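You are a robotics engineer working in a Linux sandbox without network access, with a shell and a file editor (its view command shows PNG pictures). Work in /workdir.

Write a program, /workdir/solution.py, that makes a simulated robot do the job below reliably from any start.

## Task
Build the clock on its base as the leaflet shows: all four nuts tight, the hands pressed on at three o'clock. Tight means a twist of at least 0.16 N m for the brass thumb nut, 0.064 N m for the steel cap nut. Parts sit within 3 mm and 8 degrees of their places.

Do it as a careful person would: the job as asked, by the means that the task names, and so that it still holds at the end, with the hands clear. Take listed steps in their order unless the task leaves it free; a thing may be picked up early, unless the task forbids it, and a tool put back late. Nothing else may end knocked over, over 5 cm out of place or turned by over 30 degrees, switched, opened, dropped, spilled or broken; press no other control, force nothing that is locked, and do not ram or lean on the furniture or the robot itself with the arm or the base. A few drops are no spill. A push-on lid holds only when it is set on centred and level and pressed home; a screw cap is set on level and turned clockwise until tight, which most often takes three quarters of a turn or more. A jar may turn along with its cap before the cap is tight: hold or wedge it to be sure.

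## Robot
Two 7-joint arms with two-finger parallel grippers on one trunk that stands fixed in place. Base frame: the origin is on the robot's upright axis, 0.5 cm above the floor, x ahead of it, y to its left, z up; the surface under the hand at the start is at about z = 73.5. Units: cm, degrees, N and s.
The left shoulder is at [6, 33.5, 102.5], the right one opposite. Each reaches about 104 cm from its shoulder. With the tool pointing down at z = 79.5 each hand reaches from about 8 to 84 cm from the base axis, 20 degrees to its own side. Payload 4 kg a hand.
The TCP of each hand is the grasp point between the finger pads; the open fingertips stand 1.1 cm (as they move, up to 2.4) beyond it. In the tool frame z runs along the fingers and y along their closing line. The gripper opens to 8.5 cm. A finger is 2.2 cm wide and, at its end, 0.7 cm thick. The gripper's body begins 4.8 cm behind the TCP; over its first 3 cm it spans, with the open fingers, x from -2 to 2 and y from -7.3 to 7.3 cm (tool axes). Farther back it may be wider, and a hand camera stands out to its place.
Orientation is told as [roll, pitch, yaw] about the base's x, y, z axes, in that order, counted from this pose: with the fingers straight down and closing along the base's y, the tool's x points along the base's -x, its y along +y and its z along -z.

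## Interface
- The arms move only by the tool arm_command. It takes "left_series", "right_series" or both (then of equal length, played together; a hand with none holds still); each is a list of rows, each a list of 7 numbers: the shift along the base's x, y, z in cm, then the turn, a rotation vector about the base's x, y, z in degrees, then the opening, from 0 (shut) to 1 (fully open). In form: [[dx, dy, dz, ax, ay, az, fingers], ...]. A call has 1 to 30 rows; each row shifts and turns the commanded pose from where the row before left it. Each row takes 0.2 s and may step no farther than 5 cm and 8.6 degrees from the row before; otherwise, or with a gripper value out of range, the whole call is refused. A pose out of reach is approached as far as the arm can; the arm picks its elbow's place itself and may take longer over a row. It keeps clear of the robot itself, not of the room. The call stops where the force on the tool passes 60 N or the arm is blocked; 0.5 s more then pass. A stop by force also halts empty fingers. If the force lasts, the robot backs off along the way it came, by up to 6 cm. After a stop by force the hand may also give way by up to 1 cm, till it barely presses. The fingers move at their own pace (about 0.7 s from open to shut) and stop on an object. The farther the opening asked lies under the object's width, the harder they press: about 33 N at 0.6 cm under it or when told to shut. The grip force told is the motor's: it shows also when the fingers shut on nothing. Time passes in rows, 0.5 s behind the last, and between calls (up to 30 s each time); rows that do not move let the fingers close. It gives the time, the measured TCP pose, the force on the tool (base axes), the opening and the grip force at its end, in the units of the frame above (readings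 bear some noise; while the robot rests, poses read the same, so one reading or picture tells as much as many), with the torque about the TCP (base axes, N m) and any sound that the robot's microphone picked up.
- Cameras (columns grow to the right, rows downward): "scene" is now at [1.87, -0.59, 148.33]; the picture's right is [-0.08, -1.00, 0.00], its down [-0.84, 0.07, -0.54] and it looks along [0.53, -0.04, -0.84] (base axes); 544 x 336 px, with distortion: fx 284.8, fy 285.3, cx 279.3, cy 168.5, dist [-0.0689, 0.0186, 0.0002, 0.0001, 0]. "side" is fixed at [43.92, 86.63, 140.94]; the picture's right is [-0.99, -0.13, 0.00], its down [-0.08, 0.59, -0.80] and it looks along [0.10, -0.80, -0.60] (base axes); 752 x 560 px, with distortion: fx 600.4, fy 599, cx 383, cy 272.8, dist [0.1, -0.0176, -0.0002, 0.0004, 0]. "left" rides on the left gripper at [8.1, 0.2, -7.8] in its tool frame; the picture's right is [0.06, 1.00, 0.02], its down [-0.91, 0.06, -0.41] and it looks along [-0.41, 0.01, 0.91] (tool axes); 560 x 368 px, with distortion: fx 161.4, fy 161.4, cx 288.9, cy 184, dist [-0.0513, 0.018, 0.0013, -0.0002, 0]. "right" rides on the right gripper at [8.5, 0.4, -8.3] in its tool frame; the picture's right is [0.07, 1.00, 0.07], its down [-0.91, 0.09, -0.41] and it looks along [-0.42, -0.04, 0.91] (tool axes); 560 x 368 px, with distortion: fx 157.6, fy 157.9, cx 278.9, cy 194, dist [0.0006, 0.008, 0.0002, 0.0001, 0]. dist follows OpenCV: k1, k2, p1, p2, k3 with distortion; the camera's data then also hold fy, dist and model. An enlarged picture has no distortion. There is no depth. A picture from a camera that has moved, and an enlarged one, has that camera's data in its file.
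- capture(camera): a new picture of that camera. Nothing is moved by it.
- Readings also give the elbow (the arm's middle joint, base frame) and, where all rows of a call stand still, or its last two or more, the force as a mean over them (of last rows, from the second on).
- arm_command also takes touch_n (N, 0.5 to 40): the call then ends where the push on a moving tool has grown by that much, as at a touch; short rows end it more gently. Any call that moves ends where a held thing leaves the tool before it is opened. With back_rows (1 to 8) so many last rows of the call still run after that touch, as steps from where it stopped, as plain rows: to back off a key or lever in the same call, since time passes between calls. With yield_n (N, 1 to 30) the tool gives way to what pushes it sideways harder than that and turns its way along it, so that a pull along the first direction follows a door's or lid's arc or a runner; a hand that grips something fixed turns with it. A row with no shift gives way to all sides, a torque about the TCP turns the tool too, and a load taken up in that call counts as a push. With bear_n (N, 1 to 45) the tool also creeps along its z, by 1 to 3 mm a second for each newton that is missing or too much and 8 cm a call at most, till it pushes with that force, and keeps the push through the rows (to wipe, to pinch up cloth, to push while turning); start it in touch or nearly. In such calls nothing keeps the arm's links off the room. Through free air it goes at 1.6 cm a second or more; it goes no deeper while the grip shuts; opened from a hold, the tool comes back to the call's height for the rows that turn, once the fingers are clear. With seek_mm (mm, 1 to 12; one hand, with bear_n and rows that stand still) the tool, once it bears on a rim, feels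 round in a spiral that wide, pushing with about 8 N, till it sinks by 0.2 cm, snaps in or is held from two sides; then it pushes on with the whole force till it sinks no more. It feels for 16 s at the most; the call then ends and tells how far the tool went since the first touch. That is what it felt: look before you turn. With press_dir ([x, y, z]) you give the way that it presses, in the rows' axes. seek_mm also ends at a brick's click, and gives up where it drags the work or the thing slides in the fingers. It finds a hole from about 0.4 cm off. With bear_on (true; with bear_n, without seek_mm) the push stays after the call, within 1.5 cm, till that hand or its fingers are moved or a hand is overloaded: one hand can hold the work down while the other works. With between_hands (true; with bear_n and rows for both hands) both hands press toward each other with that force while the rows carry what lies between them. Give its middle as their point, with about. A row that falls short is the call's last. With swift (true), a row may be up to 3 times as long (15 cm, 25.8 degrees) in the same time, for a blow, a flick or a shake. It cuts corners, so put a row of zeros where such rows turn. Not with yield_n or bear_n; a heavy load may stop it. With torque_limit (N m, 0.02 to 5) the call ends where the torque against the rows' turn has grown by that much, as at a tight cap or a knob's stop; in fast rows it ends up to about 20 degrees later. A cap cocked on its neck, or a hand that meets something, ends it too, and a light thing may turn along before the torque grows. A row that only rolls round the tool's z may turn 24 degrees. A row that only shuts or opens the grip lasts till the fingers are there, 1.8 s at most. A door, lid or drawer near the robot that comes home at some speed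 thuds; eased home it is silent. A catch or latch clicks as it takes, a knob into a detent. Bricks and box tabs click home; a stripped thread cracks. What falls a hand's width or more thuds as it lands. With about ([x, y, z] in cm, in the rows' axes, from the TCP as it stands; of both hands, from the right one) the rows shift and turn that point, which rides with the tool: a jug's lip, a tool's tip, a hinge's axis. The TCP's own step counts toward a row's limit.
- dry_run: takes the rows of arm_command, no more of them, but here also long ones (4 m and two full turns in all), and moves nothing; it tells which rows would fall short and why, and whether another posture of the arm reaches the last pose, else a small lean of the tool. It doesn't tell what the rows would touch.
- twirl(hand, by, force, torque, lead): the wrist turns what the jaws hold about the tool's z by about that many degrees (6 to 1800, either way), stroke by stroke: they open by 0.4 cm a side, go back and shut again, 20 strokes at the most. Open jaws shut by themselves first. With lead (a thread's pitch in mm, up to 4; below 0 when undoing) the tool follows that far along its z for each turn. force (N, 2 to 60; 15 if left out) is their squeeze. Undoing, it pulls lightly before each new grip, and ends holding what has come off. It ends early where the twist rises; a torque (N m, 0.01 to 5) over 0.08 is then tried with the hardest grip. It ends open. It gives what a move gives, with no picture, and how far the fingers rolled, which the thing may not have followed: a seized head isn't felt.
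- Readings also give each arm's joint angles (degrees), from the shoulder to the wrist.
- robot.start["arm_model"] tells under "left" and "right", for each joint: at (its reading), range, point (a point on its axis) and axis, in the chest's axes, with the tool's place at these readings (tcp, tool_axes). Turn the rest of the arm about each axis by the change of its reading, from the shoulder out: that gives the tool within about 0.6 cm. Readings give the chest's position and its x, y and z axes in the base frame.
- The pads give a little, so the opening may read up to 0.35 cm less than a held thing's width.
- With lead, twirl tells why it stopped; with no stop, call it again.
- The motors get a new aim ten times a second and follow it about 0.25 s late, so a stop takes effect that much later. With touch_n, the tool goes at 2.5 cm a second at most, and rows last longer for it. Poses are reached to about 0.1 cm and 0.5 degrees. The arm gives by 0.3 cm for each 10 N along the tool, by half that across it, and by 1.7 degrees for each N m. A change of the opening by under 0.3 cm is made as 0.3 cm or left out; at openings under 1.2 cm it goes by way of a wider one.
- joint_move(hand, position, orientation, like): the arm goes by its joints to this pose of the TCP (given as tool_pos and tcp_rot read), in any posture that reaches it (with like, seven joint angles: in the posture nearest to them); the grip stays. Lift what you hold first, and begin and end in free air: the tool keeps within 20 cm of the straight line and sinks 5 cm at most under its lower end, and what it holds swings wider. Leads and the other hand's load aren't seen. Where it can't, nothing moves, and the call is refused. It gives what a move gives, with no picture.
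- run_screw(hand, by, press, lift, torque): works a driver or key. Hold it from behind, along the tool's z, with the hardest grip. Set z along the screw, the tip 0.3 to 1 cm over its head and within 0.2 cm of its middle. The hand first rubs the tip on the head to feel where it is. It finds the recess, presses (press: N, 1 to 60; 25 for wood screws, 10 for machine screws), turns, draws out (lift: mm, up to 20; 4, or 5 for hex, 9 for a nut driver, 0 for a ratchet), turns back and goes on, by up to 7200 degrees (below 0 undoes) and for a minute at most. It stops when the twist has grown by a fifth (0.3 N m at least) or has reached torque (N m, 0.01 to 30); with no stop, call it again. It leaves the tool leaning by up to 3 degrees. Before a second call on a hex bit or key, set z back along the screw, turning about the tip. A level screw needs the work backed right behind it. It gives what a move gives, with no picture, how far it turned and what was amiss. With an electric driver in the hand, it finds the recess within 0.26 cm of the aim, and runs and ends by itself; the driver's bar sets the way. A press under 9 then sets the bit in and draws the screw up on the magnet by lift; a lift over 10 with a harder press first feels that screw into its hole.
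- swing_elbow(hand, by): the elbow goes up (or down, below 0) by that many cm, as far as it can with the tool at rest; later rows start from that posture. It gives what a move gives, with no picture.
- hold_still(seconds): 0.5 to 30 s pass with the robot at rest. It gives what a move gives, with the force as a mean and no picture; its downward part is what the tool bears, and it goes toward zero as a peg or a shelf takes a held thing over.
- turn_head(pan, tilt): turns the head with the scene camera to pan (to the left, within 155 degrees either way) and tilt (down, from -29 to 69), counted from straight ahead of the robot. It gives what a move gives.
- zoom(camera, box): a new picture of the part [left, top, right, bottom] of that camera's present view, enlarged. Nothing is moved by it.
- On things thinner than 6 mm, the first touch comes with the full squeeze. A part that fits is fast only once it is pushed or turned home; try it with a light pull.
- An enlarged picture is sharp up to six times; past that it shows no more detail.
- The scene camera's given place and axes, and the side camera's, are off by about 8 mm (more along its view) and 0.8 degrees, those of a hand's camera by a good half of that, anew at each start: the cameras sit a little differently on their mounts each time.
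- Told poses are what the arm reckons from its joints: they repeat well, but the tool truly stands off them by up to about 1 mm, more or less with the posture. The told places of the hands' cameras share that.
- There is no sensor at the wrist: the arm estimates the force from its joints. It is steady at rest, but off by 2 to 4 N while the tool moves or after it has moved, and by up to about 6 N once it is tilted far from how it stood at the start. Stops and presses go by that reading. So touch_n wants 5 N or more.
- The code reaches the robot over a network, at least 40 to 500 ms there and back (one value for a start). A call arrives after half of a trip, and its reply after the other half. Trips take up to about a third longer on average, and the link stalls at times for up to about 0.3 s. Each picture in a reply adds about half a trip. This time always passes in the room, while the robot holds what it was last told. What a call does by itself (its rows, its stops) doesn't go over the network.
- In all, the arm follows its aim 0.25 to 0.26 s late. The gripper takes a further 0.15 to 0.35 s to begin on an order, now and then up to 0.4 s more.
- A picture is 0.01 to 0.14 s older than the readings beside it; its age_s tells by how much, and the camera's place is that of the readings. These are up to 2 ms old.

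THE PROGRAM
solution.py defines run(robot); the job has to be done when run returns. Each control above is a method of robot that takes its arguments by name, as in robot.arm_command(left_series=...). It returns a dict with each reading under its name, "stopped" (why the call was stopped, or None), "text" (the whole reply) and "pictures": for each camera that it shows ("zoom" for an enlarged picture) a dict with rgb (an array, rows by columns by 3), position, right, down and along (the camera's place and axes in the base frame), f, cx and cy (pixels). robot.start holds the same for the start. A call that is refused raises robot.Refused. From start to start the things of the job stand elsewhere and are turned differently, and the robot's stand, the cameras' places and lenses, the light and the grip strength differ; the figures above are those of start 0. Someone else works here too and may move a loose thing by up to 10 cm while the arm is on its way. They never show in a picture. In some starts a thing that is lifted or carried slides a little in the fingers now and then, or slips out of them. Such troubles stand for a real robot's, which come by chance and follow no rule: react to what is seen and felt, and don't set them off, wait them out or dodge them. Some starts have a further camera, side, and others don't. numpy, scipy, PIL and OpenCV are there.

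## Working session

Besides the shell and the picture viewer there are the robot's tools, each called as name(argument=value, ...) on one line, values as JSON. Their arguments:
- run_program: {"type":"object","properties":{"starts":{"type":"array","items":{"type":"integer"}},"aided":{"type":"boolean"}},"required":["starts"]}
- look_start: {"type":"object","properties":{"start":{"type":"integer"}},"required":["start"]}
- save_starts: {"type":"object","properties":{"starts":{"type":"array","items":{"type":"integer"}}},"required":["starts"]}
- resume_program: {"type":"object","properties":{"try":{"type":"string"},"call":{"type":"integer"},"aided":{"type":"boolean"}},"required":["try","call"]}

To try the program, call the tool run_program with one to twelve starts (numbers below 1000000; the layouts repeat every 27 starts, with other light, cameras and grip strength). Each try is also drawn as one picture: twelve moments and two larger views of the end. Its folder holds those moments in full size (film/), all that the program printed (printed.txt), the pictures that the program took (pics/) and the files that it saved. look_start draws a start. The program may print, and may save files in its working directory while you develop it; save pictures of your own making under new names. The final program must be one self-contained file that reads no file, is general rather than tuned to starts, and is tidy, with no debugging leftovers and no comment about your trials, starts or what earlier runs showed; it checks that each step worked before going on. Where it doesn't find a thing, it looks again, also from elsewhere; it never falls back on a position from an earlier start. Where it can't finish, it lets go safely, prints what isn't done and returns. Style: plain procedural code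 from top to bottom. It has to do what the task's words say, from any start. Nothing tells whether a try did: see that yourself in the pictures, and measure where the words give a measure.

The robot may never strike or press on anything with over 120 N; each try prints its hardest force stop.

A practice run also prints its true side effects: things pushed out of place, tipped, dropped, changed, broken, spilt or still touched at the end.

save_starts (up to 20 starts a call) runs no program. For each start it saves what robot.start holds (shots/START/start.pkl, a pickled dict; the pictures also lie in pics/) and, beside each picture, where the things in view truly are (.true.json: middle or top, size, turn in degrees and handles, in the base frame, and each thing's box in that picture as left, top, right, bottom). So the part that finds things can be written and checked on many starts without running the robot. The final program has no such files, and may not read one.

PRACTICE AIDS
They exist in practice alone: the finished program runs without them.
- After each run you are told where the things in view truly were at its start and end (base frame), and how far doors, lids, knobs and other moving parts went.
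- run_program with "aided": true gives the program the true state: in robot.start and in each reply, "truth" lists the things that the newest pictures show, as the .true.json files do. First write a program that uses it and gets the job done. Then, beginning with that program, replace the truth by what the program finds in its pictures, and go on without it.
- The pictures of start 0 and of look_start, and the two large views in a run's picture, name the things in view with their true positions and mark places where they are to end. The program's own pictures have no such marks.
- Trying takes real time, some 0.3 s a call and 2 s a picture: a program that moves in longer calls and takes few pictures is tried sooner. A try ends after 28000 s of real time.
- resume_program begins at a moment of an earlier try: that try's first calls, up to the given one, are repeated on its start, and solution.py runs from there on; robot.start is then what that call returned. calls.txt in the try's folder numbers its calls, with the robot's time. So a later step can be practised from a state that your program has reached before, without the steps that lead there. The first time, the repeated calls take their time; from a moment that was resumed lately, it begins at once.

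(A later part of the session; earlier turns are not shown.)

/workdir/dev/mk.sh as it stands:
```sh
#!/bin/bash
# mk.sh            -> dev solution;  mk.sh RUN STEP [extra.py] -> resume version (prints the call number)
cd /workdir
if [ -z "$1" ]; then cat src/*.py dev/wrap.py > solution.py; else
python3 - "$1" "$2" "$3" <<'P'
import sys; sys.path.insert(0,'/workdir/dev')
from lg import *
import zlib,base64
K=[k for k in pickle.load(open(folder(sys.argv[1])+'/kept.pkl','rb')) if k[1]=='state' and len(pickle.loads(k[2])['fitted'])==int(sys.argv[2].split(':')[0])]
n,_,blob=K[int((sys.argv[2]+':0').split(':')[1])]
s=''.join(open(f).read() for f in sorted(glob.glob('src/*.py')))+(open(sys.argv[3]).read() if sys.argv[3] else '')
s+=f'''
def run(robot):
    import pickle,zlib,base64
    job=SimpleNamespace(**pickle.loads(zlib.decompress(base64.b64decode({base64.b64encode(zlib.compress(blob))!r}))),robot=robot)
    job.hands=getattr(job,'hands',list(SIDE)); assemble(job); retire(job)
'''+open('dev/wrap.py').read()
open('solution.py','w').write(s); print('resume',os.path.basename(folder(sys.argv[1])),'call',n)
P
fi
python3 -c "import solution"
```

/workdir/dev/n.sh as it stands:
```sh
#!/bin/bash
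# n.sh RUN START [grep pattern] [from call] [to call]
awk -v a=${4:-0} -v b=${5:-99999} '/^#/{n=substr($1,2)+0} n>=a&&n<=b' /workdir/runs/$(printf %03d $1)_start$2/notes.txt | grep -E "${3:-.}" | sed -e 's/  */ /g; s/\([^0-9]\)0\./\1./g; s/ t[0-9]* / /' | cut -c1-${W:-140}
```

```bash
cd /workdir; dev/mk.sh; python3 -c "import ast;ast.parse(open('solution.py').read())"; wc -l solution.py; cat dev/odd.py | head -40
```

```text
2064 solution.py
# odd.py RUN : compact list of unusual events per start
import sys,glob,re
for f in sorted(glob.glob('/workdir/runs/%03d_*/notes.txt'%int(sys.argv[1]))):
    ev=[]; kind=''
    for l in open(f):
        m=re.match(r'#(\d+) t\d+ +(.*)',l)
        if not m:
            if 'Error' in l: ev.append(l.strip())
            continue
        n,s=m.groups(); w=s.split(); e=None
        if w[0]=='==':
            k=s[3:].split(' direct')[0].split(' RELAY')[0]
            if 'RELAY' in s: e='RELAY'
            elif k==kind: e='again'
            kind=k
        elif w[0]=='>>':
            if 'left the tool' in s: e='SLIP'
            elif 'out of reach' in s: e='reach'
            elif 'thud' in s or 'crack' in s: e='THUD'
            elif 'first touch' in s: e='seek'
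            elif 'force' in s or 'blocked' in s: e='FORCE'
        elif w[0] in('LOST','ROCK','PUSH','OUTDONE','REFUSED'): e=w[0]
        elif w[0]=='gate' and w[1]!='0': e='gate'+w[1]
        elif w[0]=='TIGHT' and 'False' in s: e=s
        elif w[0]=='examine': e='x'+re.search(r' (-?\d\.\d+)',s).group(1).lstrip('0')
        elif w[0]=='seated' and re.search(r' 5 0\.',s): e='look2'
        elif w[0]=='settle' and int(w[1])>6 and float(w[2])>.1: e='settle'+w[2]
        if e: ev.append((kind,n,e))
    out=''; last=None
    for x in ev:
        if isinstance(x,str): out+=' '+x; continue
        out+=(f' | {x[0]} #{x[1]}' if x[0]!=last else '')+' '+x[2]; last=x[0]
    print(f.split('start')[1].split('/')[0],out)
```

run_program(starts=[295,320,321,322,324,325,326,327,328,329,330,331], aided=true)

```text
start 295: the program ran to its end; ended at 1999 s after 1148 calls; force stops 0; side effects: none; picture: runs/035_start295/film.png
truly, at the start (base frame, cm): clock base middle [45.6, 46.9, 81.1], turned -49.0 degrees; spring barrel middle [22.7, 50.7, 75.8], turned -71.0 degrees; centre wheel middle [9.8, 79.6, 76.8], turned -63.0 degrees; copper third wheel middle [25.8, 91.0, 76.1], turned 78.0 degrees; steel escape wheel middle [33.6, 74.4, 77.0], turned -136.0 degrees; black anchor middle [53.5, 8.2, 75.6], turned -143.0 degrees; brass bridge middle [36.9, 35.8, 76.3], turned 139.0 degrees; clock bell middle [10.4, 70.1, 75.9], turned -172.0 degrees; small hour wheel middle [15.5, 60.0, 75.6], turned 46.0 degrees; dial ring middle [68.2, 25.4, 75.6], turned -21.0 degrees; brass thumb nut middle [39.1, 21.5, 75.4], turned -167.0 degrees; brass thumb nut middle [51.6, 24.8, 75.4], turned -42.0 degrees; brass thumb nut middle [18.4, 71.1, 75.4], turned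 -95.0 degrees; short hour hand middle [82.4, 30.7, 75.3], turned -154.0 degrees; long minute hand middle [70.3, 6.6, 75.3], turned -91.0 degrees; steel cap nut middle [44.9, 16.0, 75.5], turned -161.0 degrees
truly, at the end (base frame, cm): clock base middle [45.6, 46.9, 81.1], turned -49.0 degrees; spring barrel middle [42.7, 50.3, 78.2], turned -101.0 degrees; centre wheel middle [45.6, 46.9, 79.2], turned -117.0 degrees; copper third wheel middle [48.0, 44.1, 80.5], turned -15.0 degrees; steel escape wheel middle [50.1, 41.7, 81.0], turned 144.0 degrees; black anchor middle [51.7, 39.7, 81.5], turned -46.0 degrees; brass bridge middle [45.6, 46.8, 82.7], turned 131.0 degrees; clock bell middle [42.5, 58.1, 80.4], turned 145.0 degrees; small hour wheel middle [45.6, 46.9, 83.7], turned 18.0 degrees; dial ring middle [45.6, 46.9, 83.4], turned -49.0 degrees; brass thumb nut middle [37.9, 55.9, 83.5], turned 177.0 degrees; brass thumb nut middle [53.3, 37.9, 83.5], turned -17.0 degrees; brass thumb nut middle [42.5, 58.1, 82.0], turned -134.0 degrees; short hour hand middle [47.0, 45.3, 85.0], turned -50.0 degrees; long minute hand middle [48.1, 49.0, 85.9], turned -50.0 degrees; steel cap nut middle [45.6, 46.9, 87.1], turned -131.0 degrees
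The clock is built.

start 320: the program ran to its end; ended at 2044 s after 1055 calls; force stops 0; side effects: none; picture: runs/035_start320/film.png
truly, at the start (base frame, cm): clock base middle [65.5, 20.4, 80.4], turned -81.0 degrees; spring barrel middle [51.4, 46.2, 75.1], turned 50.0 degrees; centre wheel middle [40.5, 51.8, 76.1], turned 102.0 degrees; copper third wheel middle [60.1, 55.7, 76.4], turned 56.0 degrees; steel escape wheel middle [71.4, 58.2, 75.3], turned -25.0 degrees; black anchor middle [58.0, -6.6, 74.8], turned -175.0 degrees; brass bridge middle [45.5, 25.5, 75.5], turned -72.0 degrees; clock bell middle [48.0, 69.7, 75.1], turned -104.0 degrees; small hour wheel middle [41.0, 45.4, 74.9], turned 99.0 degrees; dial ring middle [77.8, -3.5, 74.8], turned -159.0 degrees; brass thumb nut middle [50.5, 5.8, 74.6], turned 11.0 degrees; brass thumb nut middle [55.7, 3.8, 74.6], turned -14.0 degrees; brass thumb nut middle [57.2, -12.1, 74.6], turned -81.0 degrees; short hour hand middle [59.3, -19.1, 74.5], turned -7.0 degrees; long minute hand middle [73.1, -26.6, 74.5], turned -87.0 degrees; steel cap nut middle [75.2, 31.3, 74.8], turned 43.0 degrees
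truly, at the end (base frame, cm): clock base middle [65.6, 20.5, 80.4], turned -81.0 degrees; spring barrel middle [64.9, 24.9, 77.4], turned 0.0 degrees; centre wheel middle [65.6, 20.4, 78.5], turned 80.0 degrees; copper third wheel middle [66.2, 16.9, 79.8], turned -25.0 degrees; steel escape wheel middle [66.7, 13.6, 80.3], turned -94.0 degrees; black anchor middle [67.0, 11.1, 80.7], turned -78.0 degrees; brass bridge middle [65.7, 20.5, 81.9], turned -81.0 degrees; clock bell middle [68.9, 31.5, 79.6], turned -136.0 degrees; small hour wheel middle [65.6, 20.4, 83.0], turned 81.0 degrees; dial ring middle [65.6, 20.5, 82.7], turned -81.0 degrees; brass thumb nut middle [67.4, 8.8, 82.7], turned 6.0 degrees; brass thumb nut middle [63.8, 32.1, 82.7], turned 67.0 degrees; brass thumb nut middle [69.0, 31.6, 81.2], turned -58.0 degrees; short hour hand middle [65.9, 18.3, 84.3], turned -82.0 degrees; long minute hand middle [68.7, 21.1, 85.2], turned -78.0 degrees; steel cap nut middle [65.6, 20.5, 86.4], turned 4.0 degrees
The clock is built.

start 321: the program ran to its end; ended at 1993 s after 1124 calls; force stops 0; side effects: none; picture: runs/035_start321/film.png
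truly, at the start (base frame, cm): clock base middle [66.2, 3.2, 80.2], turned -101.0 degrees; spring barrel middle [57.1, -25.6, 74.9], turned -161.0 degrees; centre wheel middle [78.1, 33.5, 75.9], turned 77.0 degrees; copper third wheel middle [47.3, 44.9, 75.2], turned 74.0 degrees; steel escape wheel middle [47.5, 27.5, 75.1], turned 179.0 degrees; black anchor middle [50.0, 32.7, 74.6], turned 76.0 degrees; brass bridge middle [50.4, 2.1, 75.3], turned -88.0 degrees; clock bell middle [52.0, 19.5, 74.9], turned 19.0 degrees; small hour wheel middle [63.0, 51.1, 74.7], turned 129.0 degrees; dial ring middle [71.0, -26.4, 74.6], turned 68.0 degrees; brass thumb nut middle [75.0, 52.4, 74.4], turned -65.0 degrees; brass thumb nut middle [68.6, -15.8, 74.4], turned -75.0 degrees; brass thumb nut middle [56.0, -16.4, 74.4], turned -11.0 degrees; short hour hand middle [69.3, -42.9, 74.3], turned -153.0 degrees; long minute hand middle [55.3, -35.8, 74.3], turned -81.0 degrees; steel cap nut middle [49.5, -18.6, 74.6], turned 157.0 degrees
truly, at the end (base frame, cm): clock base middle [66.2, 3.2, 80.2], turned -101.0 degrees; spring barrel middle [67.0, 7.5, 77.2], turned 164.0 degrees; centre wheel middle [66.2, 3.2, 78.3], turned 46.0 degrees; copper third wheel middle [65.5, -0.4, 79.6], turned -24.0 degrees; steel escape wheel middle [64.9, -3.6, 80.1], turned 144.0 degrees; black anchor middle [64.4, -6.1, 80.5], turned -97.0 degrees; brass bridge middle [66.2, 3.2, 81.7], turned -101.0 degrees; clock bell middle [73.1, 12.6, 79.4], turned -42.0 degrees; small hour wheel middle [66.1, 3.2, 82.8], turned 100.0 degrees; dial ring middle [66.2, 3.2, 82.5], turned -101.0 degrees; brass thumb nut middle [68.4, 14.8, 82.5], turned -171.0 degrees; brass thumb nut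 middle [73.0, 12.6, 81.0], turned -122.0 degrees; brass thumb nut middle [64.0, -8.4, 82.5], turned -101.0 degrees; short hour hand middle [65.8, 1.1, 84.1], turned -100.0 degrees; long minute hand middle [69.4, 2.7, 85.0], turned -99.0 degrees; steel cap nut middle [66.2, 3.2, 86.2], turned 147.0 degrees
The clock is built.

start 322: the program ran to its end; ended at 1869 s after 1079 calls; force stops 0; side effects: none; picture: runs/035_start322/film.png
truly, at the start (base frame, cm): clock base middle [45.6, 46.9, 80.1], turned -49.0 degrees; spring barrel middle [22.7, 50.7, 74.8], turned -71.0 degrees; centre wheel middle [9.8, 79.6, 75.8], turned -63.0 degrees; copper third wheel middle [25.8, 91.0, 75.1], turned 78.0 degrees; steel escape wheel middle [33.6, 74.4, 76.0], turned -136.0 degrees; black anchor middle [53.5, 8.2, 74.6], turned -143.0 degrees; brass bridge middle [36.9, 35.8, 75.3], turned 139.0 degrees; clock bell middle [10.4, 70.1, 74.9], turned -172.0 degrees; small hour wheel middle [15.5, 60.0, 74.6], turned 46.0 degrees; dial ring middle [68.2, 25.4, 74.6], turned -21.0 degrees; brass thumb nut middle [39.1, 21.5, 74.4], turned -167.0 degrees; brass thumb nut middle [51.6, 24.8, 74.4], turned -42.0 degrees; brass thumb nut middle [18.4, 71.1, 74.4], turned -95.0 degrees; short hour hand middle [82.4, 30.7, 74.3], turned -154.0 degrees; long minute hand middle [70.3, 6.6, 74.3], turned -91.0 degrees; steel cap nut middle [44.9, 16.0, 74.5], turned -161.0 degrees
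truly, at the end (base frame, cm): clock base middle [45.6, 46.9, 80.1], turned -49.0 degrees; spring barrel middle [42.7, 50.3, 77.2], turned -50.0 degrees; centre wheel middle [45.6, 46.9, 78.2], turned -116.0 degrees; copper third wheel middle [48.0, 44.2, 79.5], turned -19.0 degrees; steel escape wheel middle [50.1, 41.7, 80.0], turned 149.0 degrees; black anchor middle [51.7, 39.8, 80.4], turned -45.0 degrees; brass bridge middle [45.6, 46.9, 81.7], turned 131.0 degrees; clock bell middle [42.6, 58.2, 79.4], turned 148.0 degrees; small hour wheel middle [45.6, 47.0, 82.7], turned -116.0 degrees; dial ring middle [45.6, 46.9, 82.4], turned -49.0 degrees; brass thumb nut middle [37.9, 55.9, 82.5], turned 165.0 degrees; brass thumb nut middle [53.3, 38.0, 82.5], turned -32.0 degrees; brass thumb nut middle [42.5, 58.2, 81.0], turned -130.0 degrees; short hour hand middle [47.0, 45.3, 84.0], turned -49.0 degrees; long minute hand middle [48.0, 49.0, 84.9], turned -49.0 degrees; steel cap nut middle [45.6, 46.9, 86.1], turned -132.0 degrees
The clock is built.

start 324: the program ran to its end; ended at 2052 s after 1120 calls; force stops 0; side effects: none; picture: runs/035_start324/film.png
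truly, at the start (base frame, cm): clock base middle [52.3, -4.9, 80.0], turned 92.0 degrees; spring barrel middle [47.5, 21.1, 74.7], turned -146.0 degrees; centre wheel middle [62.6, 44.2, 75.7], turned 162.0 degrees; copper third wheel middle [74.1, 34.2, 75.1], turned 156.0 degrees; steel escape wheel middle [40.1, 20.3, 74.9], turned 160.0 degrees; black anchor middle [35.0, 13.1, 74.5], turned 121.0 degrees; brass bridge middle [37.7, -13.6, 75.2], turned 102.0 degrees; clock bell middle [44.5, 42.0, 74.8], turned -99.0 degrees; small hour wheel middle [28.2, -22.8, 74.5], turned -80.0 degrees; dial ring middle [61.9, -35.7, 74.5], turned -105.0 degrees; brass thumb nut middle [44.5, -23.4, 74.3], turned -113.0 degrees; brass thumb nut middle [51.8, -28.8, 74.3], turned -22.0 degrees; brass thumb nut middle [43.0, -38.5, 74.3], turned -46.0 degrees; short hour hand middle [66.0, -51.1, 74.2], turned -35.0 degrees; long minute hand middle [33.9, -40.2, 74.2], turned 64.0 degrees; steel cap nut middle [42.8, 29.6, 74.4], turned 51.0 degrees
truly, at the end (base frame, cm): clock base middle [52.2, -4.9, 80.0], turned 92.0 degrees; spring barrel middle [52.4, -9.3, 77.1], turned -164.0 degrees; centre wheel middle [52.2, -4.9, 78.1], turned 103.0 degrees; copper third wheel middle [52.1, -1.2, 79.4], turned 81.0 degrees; steel escape wheel middle [52.0, 2.1, 79.9], turned 152.0 degrees; black anchor middle [52.0, 4.6, 80.4], turned 96.0 degrees; brass bridge middle [52.2, -4.8, 81.6], turned 92.0 degrees; clock bell middle [47.6, -15.5, 79.3], turned -156.0 degrees; small hour wheel middle [52.3, -4.8, 82.6], turned -116.0 degrees; dial ring middle [52.2, -4.9, 82.3], turned 92.0 degrees; brass thumb nut middle [52.6, -16.7, 82.4], turned 161.0 degrees; brass thumb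 nut middle [51.8, 6.9, 82.4], turned 2.0 degrees; brass thumb nut middle [47.6, -15.5, 80.9], turned -25.0 degrees; short hour hand middle [52.2, -2.7, 83.9], turned 92.0 degrees; long minute hand middle [49.0, -5.0, 84.8], turned 93.0 degrees; steel cap nut middle [52.2, -4.9, 86.0], turned 13.0 degrees
The clock is built.

start 325: the program ran to its end; ended at 2618 s after 1278 calls; force stops 0; side effects: none; picture: runs/035_start325/film.png
truly, at the start (base frame, cm): clock base middle [67.3, 13.9, 80.2], turned -73.0 degrees; spring barrel middle [46.7, 35.1, 74.9], turned -20.0 degrees; centre wheel middle [62.4, 53.8, 76.9], turned -122.0 degrees; copper third wheel middle [45.1, 13.5, 75.2], turned 112.0 degrees; steel escape wheel middle [54.5, 51.0, 75.1], turned 1.0 degrees; black anchor middle [84.6, 20.7, 74.7], turned 101.0 degrees; brass bridge middle [52.0, 9.2, 75.4], turned -73.0 degrees; clock bell middle [57.8, -21.6, 75.0], turned 19.0 degrees; small hour wheel middle [46.3, 2.0, 74.7], turned 26.0 degrees; dial ring middle [75.9, -18.3, 74.7], turned -68.0 degrees; brass thumb nut middle [75.6, 50.6, 74.5], turned -56.0 degrees; brass thumb nut middle [51.0, -20.5, 74.5], turned -109.0 degrees; brass thumb nut middle [62.2, -28.9, 74.5], turned -129.0 degrees; short hour hand middle [55.9, -28.3, 74.4], turned 113.0 degrees; long minute hand middle [89.6, -27.6, 74.4], turned -114.0 degrees; steel cap nut middle [45.6, 42.8, 74.6], turned -105.0 degrees
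truly, at the end (base frame, cm): clock base middle [67.4, 13.9, 80.2], turned -73.0 degrees; spring barrel middle [66.1, 18.2, 77.3], turned -41.0 degrees; centre wheel middle [67.4, 13.9, 78.3], turned 169.0 degrees; copper third wheel middle [68.4, 10.5, 79.6], turned 100.0 degrees; steel escape wheel middle [69.4, 7.3, 80.1], turned -61.0 degrees; black anchor middle [70.1, 4.9, 80.6], turned -73.0 degrees; brass bridge middle [67.3, 13.9, 81.8], turned -73.0 degrees; clock bell middle [69.1, 25.5, 79.5], turned 67.0 degrees; small hour wheel middle [67.4, 13.9, 82.8], turned 4.0 degrees; dial ring middle [67.4, 13.9, 82.5], turned -73.0 degrees; brass thumb nut middle [70.8, 2.6, 82.6], turned -99.0 degrees; brass thumb nut middle [63.9, 25.2, 82.6], turned -43.0 degrees; brass thumb nut middle [69.1, 25.4, 81.1], turned -156.0 degrees; short hour hand middle [68.0, 11.9, 84.1], turned -73.0 degrees; long minute hand middle [70.4, 14.9, 85.0], turned -72.0 degrees; steel cap nut middle [67.4, 13.9, 86.2], turned -127.0 degrees
The clock is built.

start 326: the program ran to its end; ended at 2528 s after 1211 calls; force stops 0; side effects: none; picture: runs/035_start326/film.png
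truly, at the start (base frame, cm): clock base middle [73.5, -14.8, 81.2], turned -86.0 degrees; spring barrel middle [59.7, 24.1, 75.9], turned 56.0 degrees; centre wheel middle [78.8, 10.2, 77.9], turned 23.0 degrees; copper third wheel middle [90.0, 22.4, 76.2], turned -35.0 degrees; steel escape wheel middle [77.8, 21.6, 77.1], turned 6.0 degrees; black anchor middle [60.5, -27.3, 75.6], turned -47.0 degrees; brass bridge middle [54.4, -11.5, 76.3], turned 71.0 degrees; clock bell middle [57.7, 8.8, 75.9], turned 88.0 degrees; small hour wheel middle [69.5, 10.3, 75.7], turned -32.0 degrees; dial ring middle [76.4, -40.3, 75.6], turned -95.0 degrees; brass thumb nut middle [60.8, -41.6, 75.4], turned -59.0 degrees; brass thumb nut middle [67.3, 39.2, 75.4], turned 104.0 degrees; brass thumb nut middle [52.4, -30.8, 75.4], turned 47.0 degrees; short hour hand middle [58.0, -52.9, 75.3], turned 17.0 degrees; long minute hand middle [77.0, -51.6, 75.3], turned -85.0 degrees; steel cap nut middle [53.6, -34.5, 75.6], turned 127.0 degrees
truly, at the end (base frame, cm): clock base middle [73.4, -14.8, 81.2], turned -86.0 degrees; spring barrel middle [73.1, -10.4, 78.2], turned -70.0 degrees; centre wheel middle [73.4, -14.8, 79.3], turned -12.0 degrees; copper third wheel middle [73.7, -18.5, 80.6], turned 14.0 degrees; steel escape wheel middle [73.9, -21.7, 81.1], turned 19.0 degrees; black anchor middle [74.1, -24.2, 81.5], turned -86.0 degrees; brass bridge middle [73.4, -14.9, 82.7], turned 94.0 degrees; clock bell middle [77.7, -3.9, 80.4], turned 21.0 degrees; small hour wheel middle [73.5, -14.8, 83.8], turned -63.0 degrees; dial ring middle [73.4, -14.8, 83.4], turned -86.0 degrees; brass thumb nut middle [74.2, -26.6, 83.5], turned -64.0 degrees; brass thumb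 nut middle [77.7, -4.0, 82.0], turned 29.0 degrees; brass thumb nut middle [72.6, -3.0, 83.5], turned -14.0 degrees; short hour hand middle [73.7, -16.9, 85.1], turned -83.0 degrees; long minute hand middle [76.6, -14.6, 86.0], turned -86.0 degrees; steel cap nut middle [73.4, -14.8, 87.1], turned 101.0 degrees
The clock is built.

start 327: the program ran to its end; ended at 2182 s after 1236 calls; force stops 0; side effects: none; picture: runs/035_start327/film.png
truly, at the start (base frame, cm): clock base middle [73.8, -4.5, 81.1], turned -103.0 degrees; spring barrel middle [59.2, 15.2, 75.8], turned 145.0 degrees; centre wheel middle [73.4, 42.3, 76.8], turned 51.0 degrees; copper third wheel middle [73.6, 26.2, 77.1], turned 46.0 degrees; steel escape wheel middle [83.1, 33.9, 76.0], turned 44.0 degrees; black anchor middle [48.7, -34.0, 75.5], turned -52.0 degrees; brass bridge middle [55.4, -3.8, 76.2], turned 94.0 degrees; clock bell middle [55.1, 27.5, 75.8], turned 154.0 degrees; small hour wheel middle [46.0, -28.7, 75.6], turned 153.0 degrees; dial ring middle [67.4, -34.5, 75.5], turned -91.0 degrees; brass thumb nut middle [54.6, 41.5, 75.3], turned 23.0 degrees; brass thumb nut middle [54.3, -28.7, 75.3], turned -72.0 degrees; brass thumb nut middle [50.0, -15.5, 75.3], turned -67.0 degrees; short hour hand middle [51.6, -42.0, 75.2], turned -31.0 degrees; long minute hand middle [65.2, -55.4, 75.2], turned -95.0 degrees; steel cap nut middle [48.1, 1.3, 75.5], turned -166.0 degrees
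truly, at the end (base frame, cm): clock base middle [73.7, -4.5, 81.1], turned -103.0 degrees; spring barrel middle [74.7, -0.2, 78.1], turned 61.0 degrees; centre wheel middle [73.7, -4.5, 79.1], turned 24.0 degrees; copper third wheel middle [73.0, -8.1, 80.4], turned 91.0 degrees; steel escape wheel middle [72.2, -11.2, 80.9], turned 31.0 degrees; black anchor middle [71.6, -13.7, 81.4], turned -99.0 degrees; brass bridge middle [73.8, -4.6, 82.6], turned 77.0 degrees; clock bell middle [81.0, 4.6, 80.3], turned -170.0 degrees; small hour wheel middle [73.8, -4.5, 83.7], turned 95.0 degrees; dial ring middle [73.7, -4.5, 83.3], turned -103.0 degrees; brass thumb nut middle [76.3, 7.0, 83.4], turned 12.0 degrees; brass thumb nut middle [80.9, 4.6, 81.9], turned -46.0 degrees; brass thumb nut middle [71.2, -16.0, 83.4], turned -85.0 degrees; short hour hand middle [73.3, -6.6, 84.9], turned -102.0 degrees; steel cap nut middle [73.7, -4.5, 87.0], turned -178.0 degrees
The clock is built.

start 328: the program ran to its end; ended at 1803 s after 1162 calls; force stops 0; side effects: none; picture: runs/035_start328/film.png
truly, at the start (base frame, cm): clock base middle [65.3, 19.1, 79.7], turned -78.0 degrees; spring barrel middle [54.4, 41.9, 74.4], turned -163.0 degrees; centre wheel middle [75.1, 54.2, 75.4], turned 98.0 degrees; copper third wheel middle [45.4, 45.3, 74.7], turned -114.0 degrees; steel escape wheel middle [76.8, 38.9, 74.6], turned 171.0 degrees; black anchor middle [57.6, -0.2, 74.1], turned 77.0 degrees; brass bridge middle [52.0, 19.7, 74.8], turned -83.0 degrees; clock bell middle [51.1, -7.6, 74.4], turned -153.0 degrees; small hour wheel middle [44.1, 22.4, 74.2], turned 128.0 degrees; dial ring middle [77.2, -6.0, 74.1], turned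 17.0 degrees; brass thumb nut middle [47.6, 8.1, 73.9], turned -19.0 degrees; brass thumb nut middle [39.8, 53.4, 73.9], turned -71.0 degrees; brass thumb nut middle [56.9, -6.6, 73.9], turned 138.0 degrees; short hour hand middle [57.1, -13.8, 73.8], turned -4.0 degrees; long minute hand middle [62.9, -22.6, 73.8], turned -25.0 degrees; steel cap nut middle [55.1, 58.9, 74.1], turned -47.0 degrees
truly, at the end (base frame, cm): clock base middle [65.3, 19.1, 79.7], turned -78.0 degrees; spring barrel middle [64.4, 23.5, 76.7], turned 159.0 degrees; centre wheel middle [65.3, 19.1, 77.8], turned 46.0 degrees; copper third wheel middle [66.0, 15.6, 79.1], turned 164.0 degrees; steel escape wheel middle [66.7, 12.4, 79.6], turned 113.0 degrees; black anchor middle [67.2, 9.9, 80.0], turned -75.0 degrees; brass bridge middle [65.3, 19.1, 81.2], turned -78.0 degrees; clock bell middle [68.0, 30.4, 78.9], turned -101.0 degrees; small hour wheel middle [65.3, 19.1, 82.3], turned 126.0 degrees; dial ring middle [65.3, 19.1, 81.9], turned -78.0 degrees; brass thumb nut middle [68.0, 30.5, 80.5], turned -75.0 degrees; brass thumb nut middle [62.8, 30.7, 82.0], turned -64.0 degrees; brass thumb nut middle [67.7, 7.6, 82.0], turned 108.0 degrees; short hour hand middle [65.7, 17.1, 83.6], turned -78.0 degrees; long minute hand middle [68.4, 19.9, 84.5], turned -77.0 degrees; steel cap nut middle [65.3, 19.1, 85.6], turned -26.0 degrees
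The clock is built.

start 329: the program ran to its end; ended at 2347 s after 1310 calls; force stops 0; side effects: none; picture: runs/035_start329/film.png
truly, at the start (base frame, cm): clock base middle [78.2, -9.7, 80.0], turned -112.0 degrees; spring barrel middle [61.7, 20.0, 74.7], turned -16.0 degrees; centre wheel middle [87.8, 18.7, 75.7], turned 13.0 degrees; copper third wheel middle [66.3, 31.5, 75.0], turned 170.0 degrees; steel escape wheel middle [58.1, 28.5, 74.9], turned -75.0 degrees; black anchor middle [54.0, -37.7, 74.4], turned 95.0 degrees; brass bridge middle [53.7, -8.9, 75.1], turned 81.0 degrees; clock bell middle [71.3, 19.1, 74.7], turned 69.0 degrees; small hour wheel middle [75.1, 36.6, 74.5], turned 176.0 degrees; dial ring middle [73.4, -36.2, 74.4], turned -85.0 degrees; brass thumb nut middle [55.2, -26.7, 74.2], turned -35.0 degrees; brass thumb nut middle [49.8, -28.1, 74.2], turned 106.0 degrees; brass thumb nut middle [60.5, -46.6, 74.2], turned -30.0 degrees; short hour hand middle [61.6, -38.2, 74.1], turned 84.0 degrees; long minute hand middle [46.1, -49.0, 74.1], turned 67.0 degrees; steel cap nut middle [55.1, 7.9, 74.4], turned -86.0 degrees
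truly, at the end (base frame, cm): clock base middle [78.1, -9.6, 80.0], turned -111.0 degrees; spring barrel middle [79.8, -5.4, 77.0], turned 14.0 degrees; centre wheel middle [78.1, -9.6, 78.1], turned 2.0 degrees; copper third wheel middle [76.8, -13.0, 79.4], turned 120.0 degrees; steel escape wheel middle [75.6, -16.0, 79.9], turned -77.0 degrees; black anchor middle [74.6, -18.3, 80.3], turned -108.0 degrees; brass bridge middle [78.1, -9.6, 81.5], turned 69.0 degrees; clock bell middle [86.6, -1.7, 79.2], turned 98.0 degrees; small hour wheel middle [78.2, -9.6, 82.6], turned 114.0 degrees; dial ring middle [78.1, -9.6, 82.3], turned -111.0 degrees; brass thumb nut middle [73.8, -20.6, 82.3], turned -48.0 degrees; brass thumb nut middle [82.4, 1.4, 82.3], turned 152.0 degrees; brass thumb nut middle [86.6, -1.6, 80.8], turned 58.0 degrees; short hour hand middle [77.3, -11.6, 83.9], turned -112.0 degrees; long minute hand middle [81.1, -10.9, 84.8], turned -114.0 degrees; steel cap nut middle [78.1, -9.6, 86.0], turned -107.0 degrees
The clock is built.

start 330: the program ran to its end; ended at 2092 s after 1083 calls; force stops 0; side effects: none; picture: runs/035_start330/film.png
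truly, at the start (base frame, cm): clock base middle [65.7, 13.3, 80.7], turned -68.0 degrees; spring barrel middle [50.4, 35.9, 75.4], turned -55.0 degrees; centre wheel middle [61.9, 41.8, 77.4], turned -180.0 degrees; copper third wheel middle [61.0, 34.7, 76.7], turned -150.0 degrees; steel escape wheel middle [68.6, 53.8, 75.6], turned -92.0 degrees; black anchor middle [56.3, 61.8, 75.2], turned -40.0 degrees; brass bridge middle [46.9, 9.6, 75.9], turned 96.0 degrees; clock bell middle [43.0, 51.3, 75.5], turned -114.0 degrees; small hour wheel middle [55.4, -18.1, 75.2], turned 61.0 degrees; dial ring middle [79.9, -13.1, 75.2], turned -86.0 degrees; brass thumb nut middle [63.0, -8.7, 75.0], turned 24.0 degrees; brass thumb nut middle [63.0, -17.6, 75.0], turned -65.0 degrees; brass thumb nut middle [37.5, 41.5, 75.0], turned 66.0 degrees; short hour hand middle [61.6, -31.9, 74.9], turned 31.0 degrees; long minute hand middle [78.9, -27.6, 74.9], turned -154.0 degrees; steel cap nut middle [49.2, -15.2, 75.1], turned -98.0 degrees
truly, at the end (base frame, cm): clock base middle [65.6, 13.4, 80.7], turned -68.0 degrees; spring barrel middle [64.0, 17.5, 77.8], turned -73.0 degrees; centre wheel middle [65.6, 13.4, 78.8], turned 123.0 degrees; copper third wheel middle [67.0, 10.0, 80.1], turned 154.0 degrees; steel escape wheel middle [68.3, 7.0, 80.6], turned -142.0 degrees; black anchor middle [69.2, 4.6, 81.0], turned -68.0 degrees; brass bridge middle [65.6, 13.3, 82.3], turned 112.0 degrees; clock bell middle [66.3, 24.9, 80.0], turned -151.0 degrees; small hour wheel middle [65.7, 13.3, 83.3], turned 107.0 degrees; dial ring middle [65.6, 13.4, 83.0], turned -68.0 degrees; brass thumb nut middle [66.3, 25.0, 81.6], turned 43.0 degrees; brass thumb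 nut middle [70.1, 2.4, 83.1], turned -35.0 degrees; brass thumb nut middle [61.2, 24.3, 83.1], turned 93.0 degrees; short hour hand middle [66.4, 11.4, 84.6], turned -68.0 degrees; long minute hand middle [68.6, 14.5, 85.5], turned -68.0 degrees; steel cap nut middle [65.6, 13.4, 86.7], turned -79.0 degrees
The clock is built.

start 331: the program ran to its end; ended at 2018 s after 1170 calls; force stops 0; side effects: none; picture: runs/035_start331/film.png
truly, at the start (base frame, cm): clock base middle [73.3, 15.1, 80.8], turned -64.0 degrees; spring barrel middle [41.9, 54.9, 75.5], turned 177.0 degrees; centre wheel middle [64.8, 55.7, 77.5], turned 175.0 degrees; copper third wheel middle [75.5, 50.6, 75.8], turned -149.0 degrees; steel escape wheel middle [56.1, 53.2, 75.7], turned 14.0 degrees; black anchor middle [65.4, -22.0, 75.2], turned 116.0 degrees; brass bridge middle [57.4, 9.7, 75.9], turned 108.0 degrees; clock bell middle [51.0, 28.4, 75.5], turned 169.0 degrees; small hour wheel middle [67.5, -14.8, 75.3], turned 30.0 degrees; dial ring middle [83.8, -12.6, 75.2], turned -39.0 degrees; brass thumb nut middle [54.7, 35.7, 75.0], turned -83.0 degrees; brass thumb nut middle [47.2, 44.3, 75.0], turned -57.0 degrees; brass thumb nut middle [66.2, -2.3, 75.0], turned -167.0 degrees; short hour hand middle [64.4, -29.2, 74.9], turned -64.0 degrees; long minute hand middle [90.2, -31.5, 74.9], turned 11.0 degrees; steel cap nut middle [67.3, -7.3, 75.2], turned 125.0 degrees
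truly, at the end (base frame, cm): clock base middle [73.2, 15.1, 80.8], turned -64.0 degrees; spring barrel middle [71.2, 19.1, 77.8], turned 134.0 degrees; centre wheel middle [73.2, 15.1, 78.9], turned 143.0 degrees; copper third wheel middle [74.8, 11.9, 80.2], turned 138.0 degrees; steel escape wheel middle [76.2, 8.9, 80.7], turned 87.0 degrees; black anchor middle [77.3, 6.6, 81.1], turned -59.0 degrees; brass bridge middle [73.2, 15.0, 82.3], turned -64.0 degrees; clock bell middle [73.0, 26.8, 80.0], turned 170.0 degrees; small hour wheel middle [73.2, 15.2, 83.4], turned 45.0 degrees; dial ring middle [73.2, 15.1, 83.1], turned -64.0 degrees; brass thumb nut middle [68.0, 25.7, 83.1], turned -102.0 degrees; brass thumb nut middle [73.0, 26.7, 81.6], turned -86.0 degrees; brass thumb nut middle [78.4, 4.5, 83.1], turned -166.0 degrees; short hour hand middle [74.1, 13.2, 84.7], turned -65.0 degrees; long minute hand middle [76.1, 16.5, 85.6], turned -64.0 degrees; steel cap nut middle [73.2, 15.1, 86.8], turned 117.0 degrees
The clock is built.
```

```bash
cd /workdir; python3 dev/odd.py 35; ls runs/035_start327/film | head -20
```

```text
295  | barrel barrel #147 SLIP LOST x.62 again | bridge centre #458 ROCK
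320  | anchor anchor #296 gate1 | cap nut centre #953 seek gate1 seek gate2
321  | barrel barrel #133 LOST x.5 again | third wheel third #266 gate1 | thumb nut nine #668 PUSH | minute hand centre #983 gate1
322  | dial centre #785 SLIP LOST x.88 again
324  | thumb nut three #484 gate1
325  | escape wheel escape #246 LOST x.57 again | anchor anchor #318 RELAY x.57 again | thumb nut three #674 TIGHT False True | cap nut centre #1267 PUSH
326  | third wheel third #194 LOST x.74 again | cap nut centre #1094 seek gate1 PUSH
327  | thumb nut bell #689 SLIP LOST x.68 again
328  | escape wheel escape #267 SLIP LOST x.64 again | dial centre #913 ROCK ROCK ROCK ROCK
329  | dial centre #987 LOST x.86 again | hour hand centre #1096 PUSH | cap nut centre #1179 seek gate1
330  | thumb nut nine #511 SLIP LOST x.75 x.82 again
331  | escape wheel escape #229 SLIP LOST x.61 again | anchor anchor #286 RELAY x.64 again | minute hand centre #979 RELAY x.73 again | cap nut centre #1083 seek gate1
00_0s.png
01_47s.png
02_95s.png
03_213s.png
04_348s.png
05_535s.png
06_739s.png
07_910s.png
08_1121s.png
09_1467s.png
10_1807s.png
11_2182s.png
```

View /workdir/runs/035_start327/film.png

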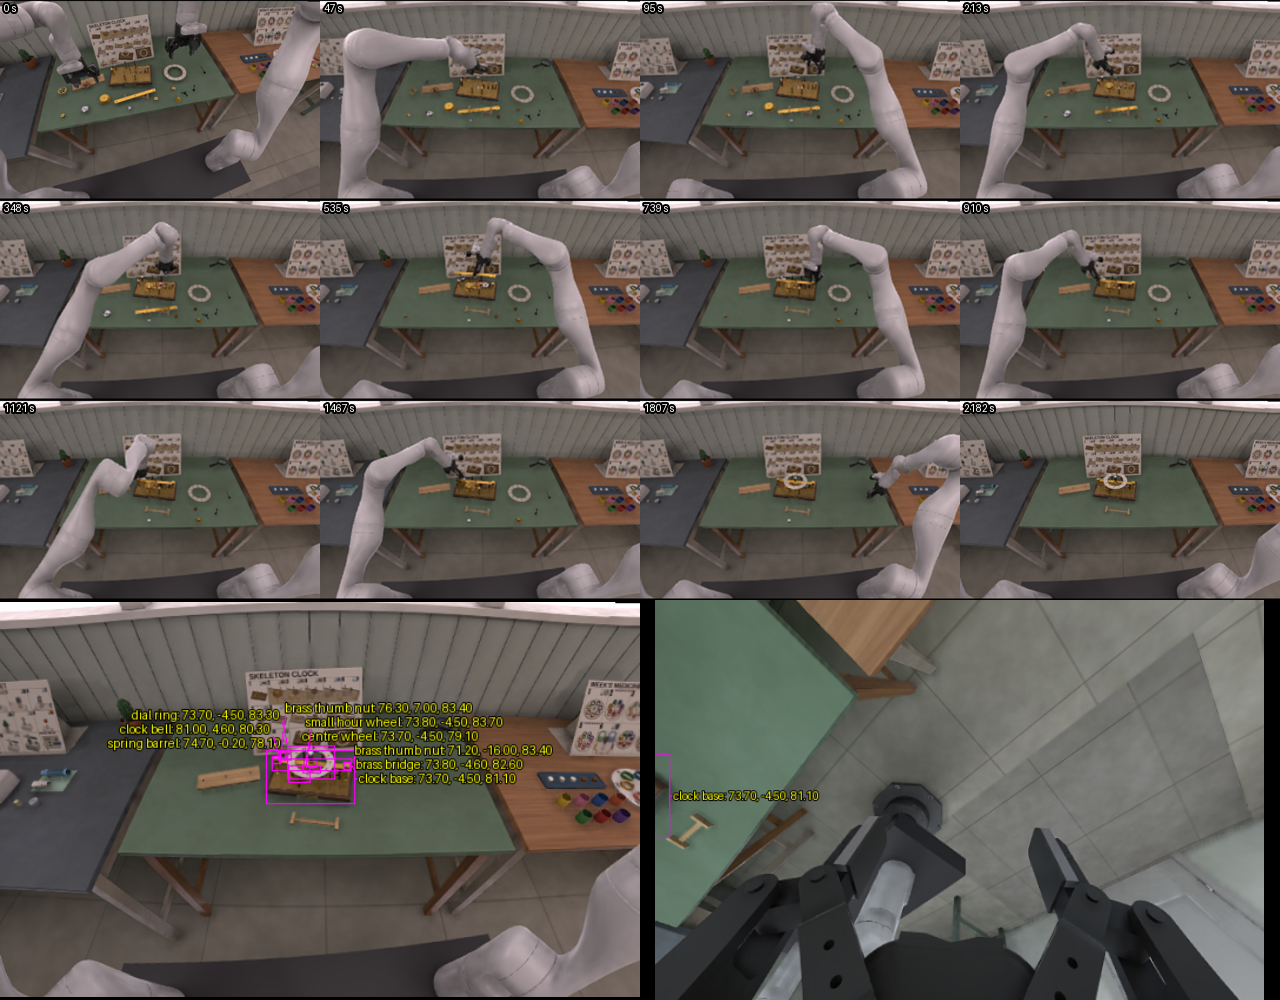

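```bash
cd /workdir; W=170 dev/n.sh 35 327 "seated minute|press" | tail -5; W=190 dev/n.sh 35 325 "" 590 700 | cut -c1-190 | head -70; cat src/60_nuts.py
```

```text
#1028 press 22 [-.04 . -.19] heard: snap .71 [-11.1, -4.7, 22.7]
#1070 seated minute hand 2 .74 [-.02 .05 .17] .3 true off [ .03 -.04 .64] -.7 tilt 6
#1077 press 12 [ .07 . -.03] .68 [-4.1, -.1, 6.6]
#1078 press 22 [ .05 .04 -.15] heard: snap .71 [-9.9, -2.8, 22.4]
#1085 seated minute hand 2 .74 [-.01 .04 -.05] -1.0 true off [ . -.05 .14] 1.3 tilt 0
#591 settle 1 .03 .0
#592 stroke 22 22 2.13 [-3.3, -1.2, 1.7] 22.3
#593 twist .03
#594 settle 0 .02 .0
#595 stroke 15 15 2.24 [-2.2, -1.5, .2] 22.6
#596 twist -.06
#597 settle 0 .04 .0
#598 stroke 8 7 2.28 [-2.4, -2.0, -.5] 23.2
#599 twist -.0
#600 settle 0 .04 .0
#601 stroke 22 23 2.13 [-1.8, -1.1, .9] 22.9
#602 twist .04
#604 settle 1 .04 .0
#605 stroke 30 29 2.13 [-1.7, -1.2, .4] 22.7
#606 twist .25
#607 settle 0 .05 .0
#608 stroke 30 30 2.13 [-4.4, -1.5, -1.1] 22.4
#609 twist .05
#610 settle 0 .03 .0
#611 stroke 30 30 2.13 [-2.9, -.8, .2] 22.8
#612 twist -.05
#613 settle 0 .02 -.0
#614 stroke 30 30 2.13 [-2.4, -1.3, -.4] 23.1
#615 twist .18
#616 settle 0 .04 -.0
#617 stroke 30 30 2.13 [.6, -1.3, 1.3] 22.8
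#618 twist .19
#619 settle 0 .05 .0
#620 stroke 30 30 2.13 [-1.1, -.1, .5] 22.8
#621 twist .18
#622 settle 0 .04 .0
#623 stroke 30 30 2.13 [-.3, -.1, .6] 22.5
#624 twist .13
#627 settle 2 .05 .0
#628 stroke 30 30 2.13 [-1.2, -1.7, .8] 22.6
#629 twist .09
#631 settle 1 .02 .0
#632 stroke 30 30 2.13 [-2.1, -1.3, .4] 22.5
#633 twist .09
#634 settle 0 .05 .0
#635 stroke 30 30 2.13 [-1.1, -1.2, .4] 22.5
#636 twist .13
#638 settle 1 .02 -.0
#639 stroke 30 30 2.13 [.0, -1.4, .2] 22.7
#640 twist .13
#641 settle 0 .05 -.0
#642 stroke 30 30 2.13 [-.7, -1.1, .9] 22.6
#643 twist .09
#645 settle 1 .05 -.0
#646 stroke 30 30 2.13 [.3, -2.1, -.1] 23.3
#647 twist .09
#648 settle 0 .02 .0
#649 stroke 30 30 2.13 [.1, -2.1, 1.2] 22.4
#650 twist -.03
#653 settle 2 .05 .0
#654 stroke 22 22 2.2 [-1.8, -1.0, -.9] 23.0
#655 twist -.08
#660 settle 4 .06 .0
#661 stroke 8 7 2.28 [-1.0, -1.1, .5] 22.6
#662 twist -.03
#665 settle 2 .06 -.0
#666 stroke 38 37 2.2 [-1.3, -2.6, .0] 23.0
#667 twist .25
#674 seated thumb nut 2 .56 [-.01 -. .07] .0 true off [-.02 -. -.01] tilt 0
#674 TIGHT False True
#674 strokes left 12.0 [-.39 . 2.83] 46.64 144.0
#688 locate 12 [.01 .02 .03] [ .01 .01 -. ] off [ . -.03 .01] tilt 0
#691 settle 1 .05 .0
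#692 stroke 144 144 2.28 [-2.1, -1.4, 1.4] 22.4
#693 twist .14
# ---------------------------------------------------------------- nuts

def plan_strokes(job, step):
    """The hand, the hold, and the nut's direction at the start of a stroke with the stroke's length."""
    around, seat = obstacles(job), chain(job.base, seat_of(step))
    ways = []
    for (cost, hold), hand in product(holds(step.kind), job.hands):
        turns = azimuth(hand, seat[0]) + np.arange(153, -154, -9)
        costs = np.array([reach_cost(job, hand, pose, load_of(step.kind, hold))
                          + crowding(room(around, pose, GRIPS[step.kind][1] + 0.8))
                          for pose in (chain((seat[0], about_z(turn)), hold) for turn in turns)])
        ways += [(cost + costs[first:last + 1].max() + 45 / (last - first) + 0.2 * (hand != job.at_work),
                  (hand, hold, turns[first], turns[first] - turns[last]))
                 for first in range(len(turns)) for last in range(first + 2, len(turns))]
    if cheapest(ways)[0] == np.inf:
        raise GiveUp(f'there is no room to turn the {step.kind}')
    return cheapest(ways)[1]


def twist(job, hand, nut):
    """The torque on the tool about the nut's axis."""
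    lever = (tool(job, hand)[0] - nut[0]) / 100
    return job.reading[hand + '_moment'][2] + np.cross(lever, job.reading[hand + '_force'])[2]


def stroke(job, hand, hold, nut, deg, sink):
    """Grips the nut, turns it clockwise, lets go and turns back; gives the twist that letting go took away."""
    pace = 20 if norm(hold[0][:2]) < 0.01 and sink else 8.2

    def arc(start, end):
        return [chain(shifted(turned(nut, -turn), -UP * sink * max(turn, start) / deg), hold)
                for turn in np.linspace(start, end, int(abs(end - start) / pace) + 2)]

    wide = job.opening[hand]
    settle(job, hand, inverse(hold), nut, slack=0.03)
    job.opening[hand] = 0
    stopped = send(job, hand, [STILL] + rows_through(arc(0, deg)) + [STILL])
    done = tool_angles(hand, *chain(nut, hold))[0] - tool_angles(hand, *tool(job, hand))[0]
    borne = twist(job, hand, nut)
    note('stroke', round(deg), round(done), job.reading[hand + '_opening'], job.reading[hand + '_force'], job.reading[hand + '_grasp_force'])
    grip(job, hand, wide)
    borne -= twist(job, hand, nut)
    note('twist', borne)
    send(job, hand, rows_through([tool(job, hand)] + arc(done, 0)) + [STILL])
    return 0.0 if stopped else borne


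def bears_twist(job, hand, hold, nut, length, needed):
    """Turns the nut on in short strokes until it has borne its twist, which peaks where the fingers climb a corner.

    Single readings scatter, so the most promising stroke is repeated and judged by its mean."""
    twists = {deg: [stroke(job, hand, hold, nut, deg, 0)] for deg in np.linspace(min(45, length), 7.5, 6)}
    for _ in range(18):
        deg = max(twists, key=lambda by: np.mean(twists[by][-3:]) + 0.1 / np.sqrt(len(twists[by])))
        twists[deg].append(stroke(job, hand, hold, nut, deg, 0))
        if np.mean(twists[deg][-3:]) > needed + 0.035:
            return True
    return False


def screw_down(job, step, rise):
    """Runs the nut down by `rise` and tightens it; tells whether it bore its twist."""
    hand, hold, first, length = plan_strokes(job, step)
    note('strokes', hand, tool_angles(hand, *hold)[1], inverse(hold)[0], first, length)
    job.opening[hand] = GRIPS[step.kind][1] + 0.8
    locate_base(job, hand, chain((chain(job.base, seat_of(step))[0], about_z(first)), hold))
    home = chain(job.base, seat_of(step))[0], about_z(first)
    travel(job, hand, chain(home, hold))
    lower(job, hand, chain(home, hold)[0][2] + rise)
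    sink = PITCH * length / 360
    for height in np.arange(rise, 0, -sink):
        stroke(job, hand, hold, shifted(home, UP * height), length * min(1.0, height / sink + 0.1), sink)
    tight = bears_twist(job, hand, hold, home, length, TWIST[step.kind])
    let_go(job, hand, step.kind, GRIPS[step.kind][1] + 0.3)
    return tight


def tighten(job, step):
    rise, home = THREAD, False
    for _ in range(3):
        tight = screw_down(job, step, rise)
        pose, home = check_seat(job, step)
        note('TIGHT', tight, home)
        if tight and home:
            return
        rise = np.clip(pose[0][2] - job.base[0][2] - step.home, 0, THREAD) if pose else 0
    if not home:
        raise GiveUp(f'the {step.kind} does not run down its thread')
    job.faults.append(f'a {step.kind} is as tight as the fingers can make it, but its twist reads too low')
```

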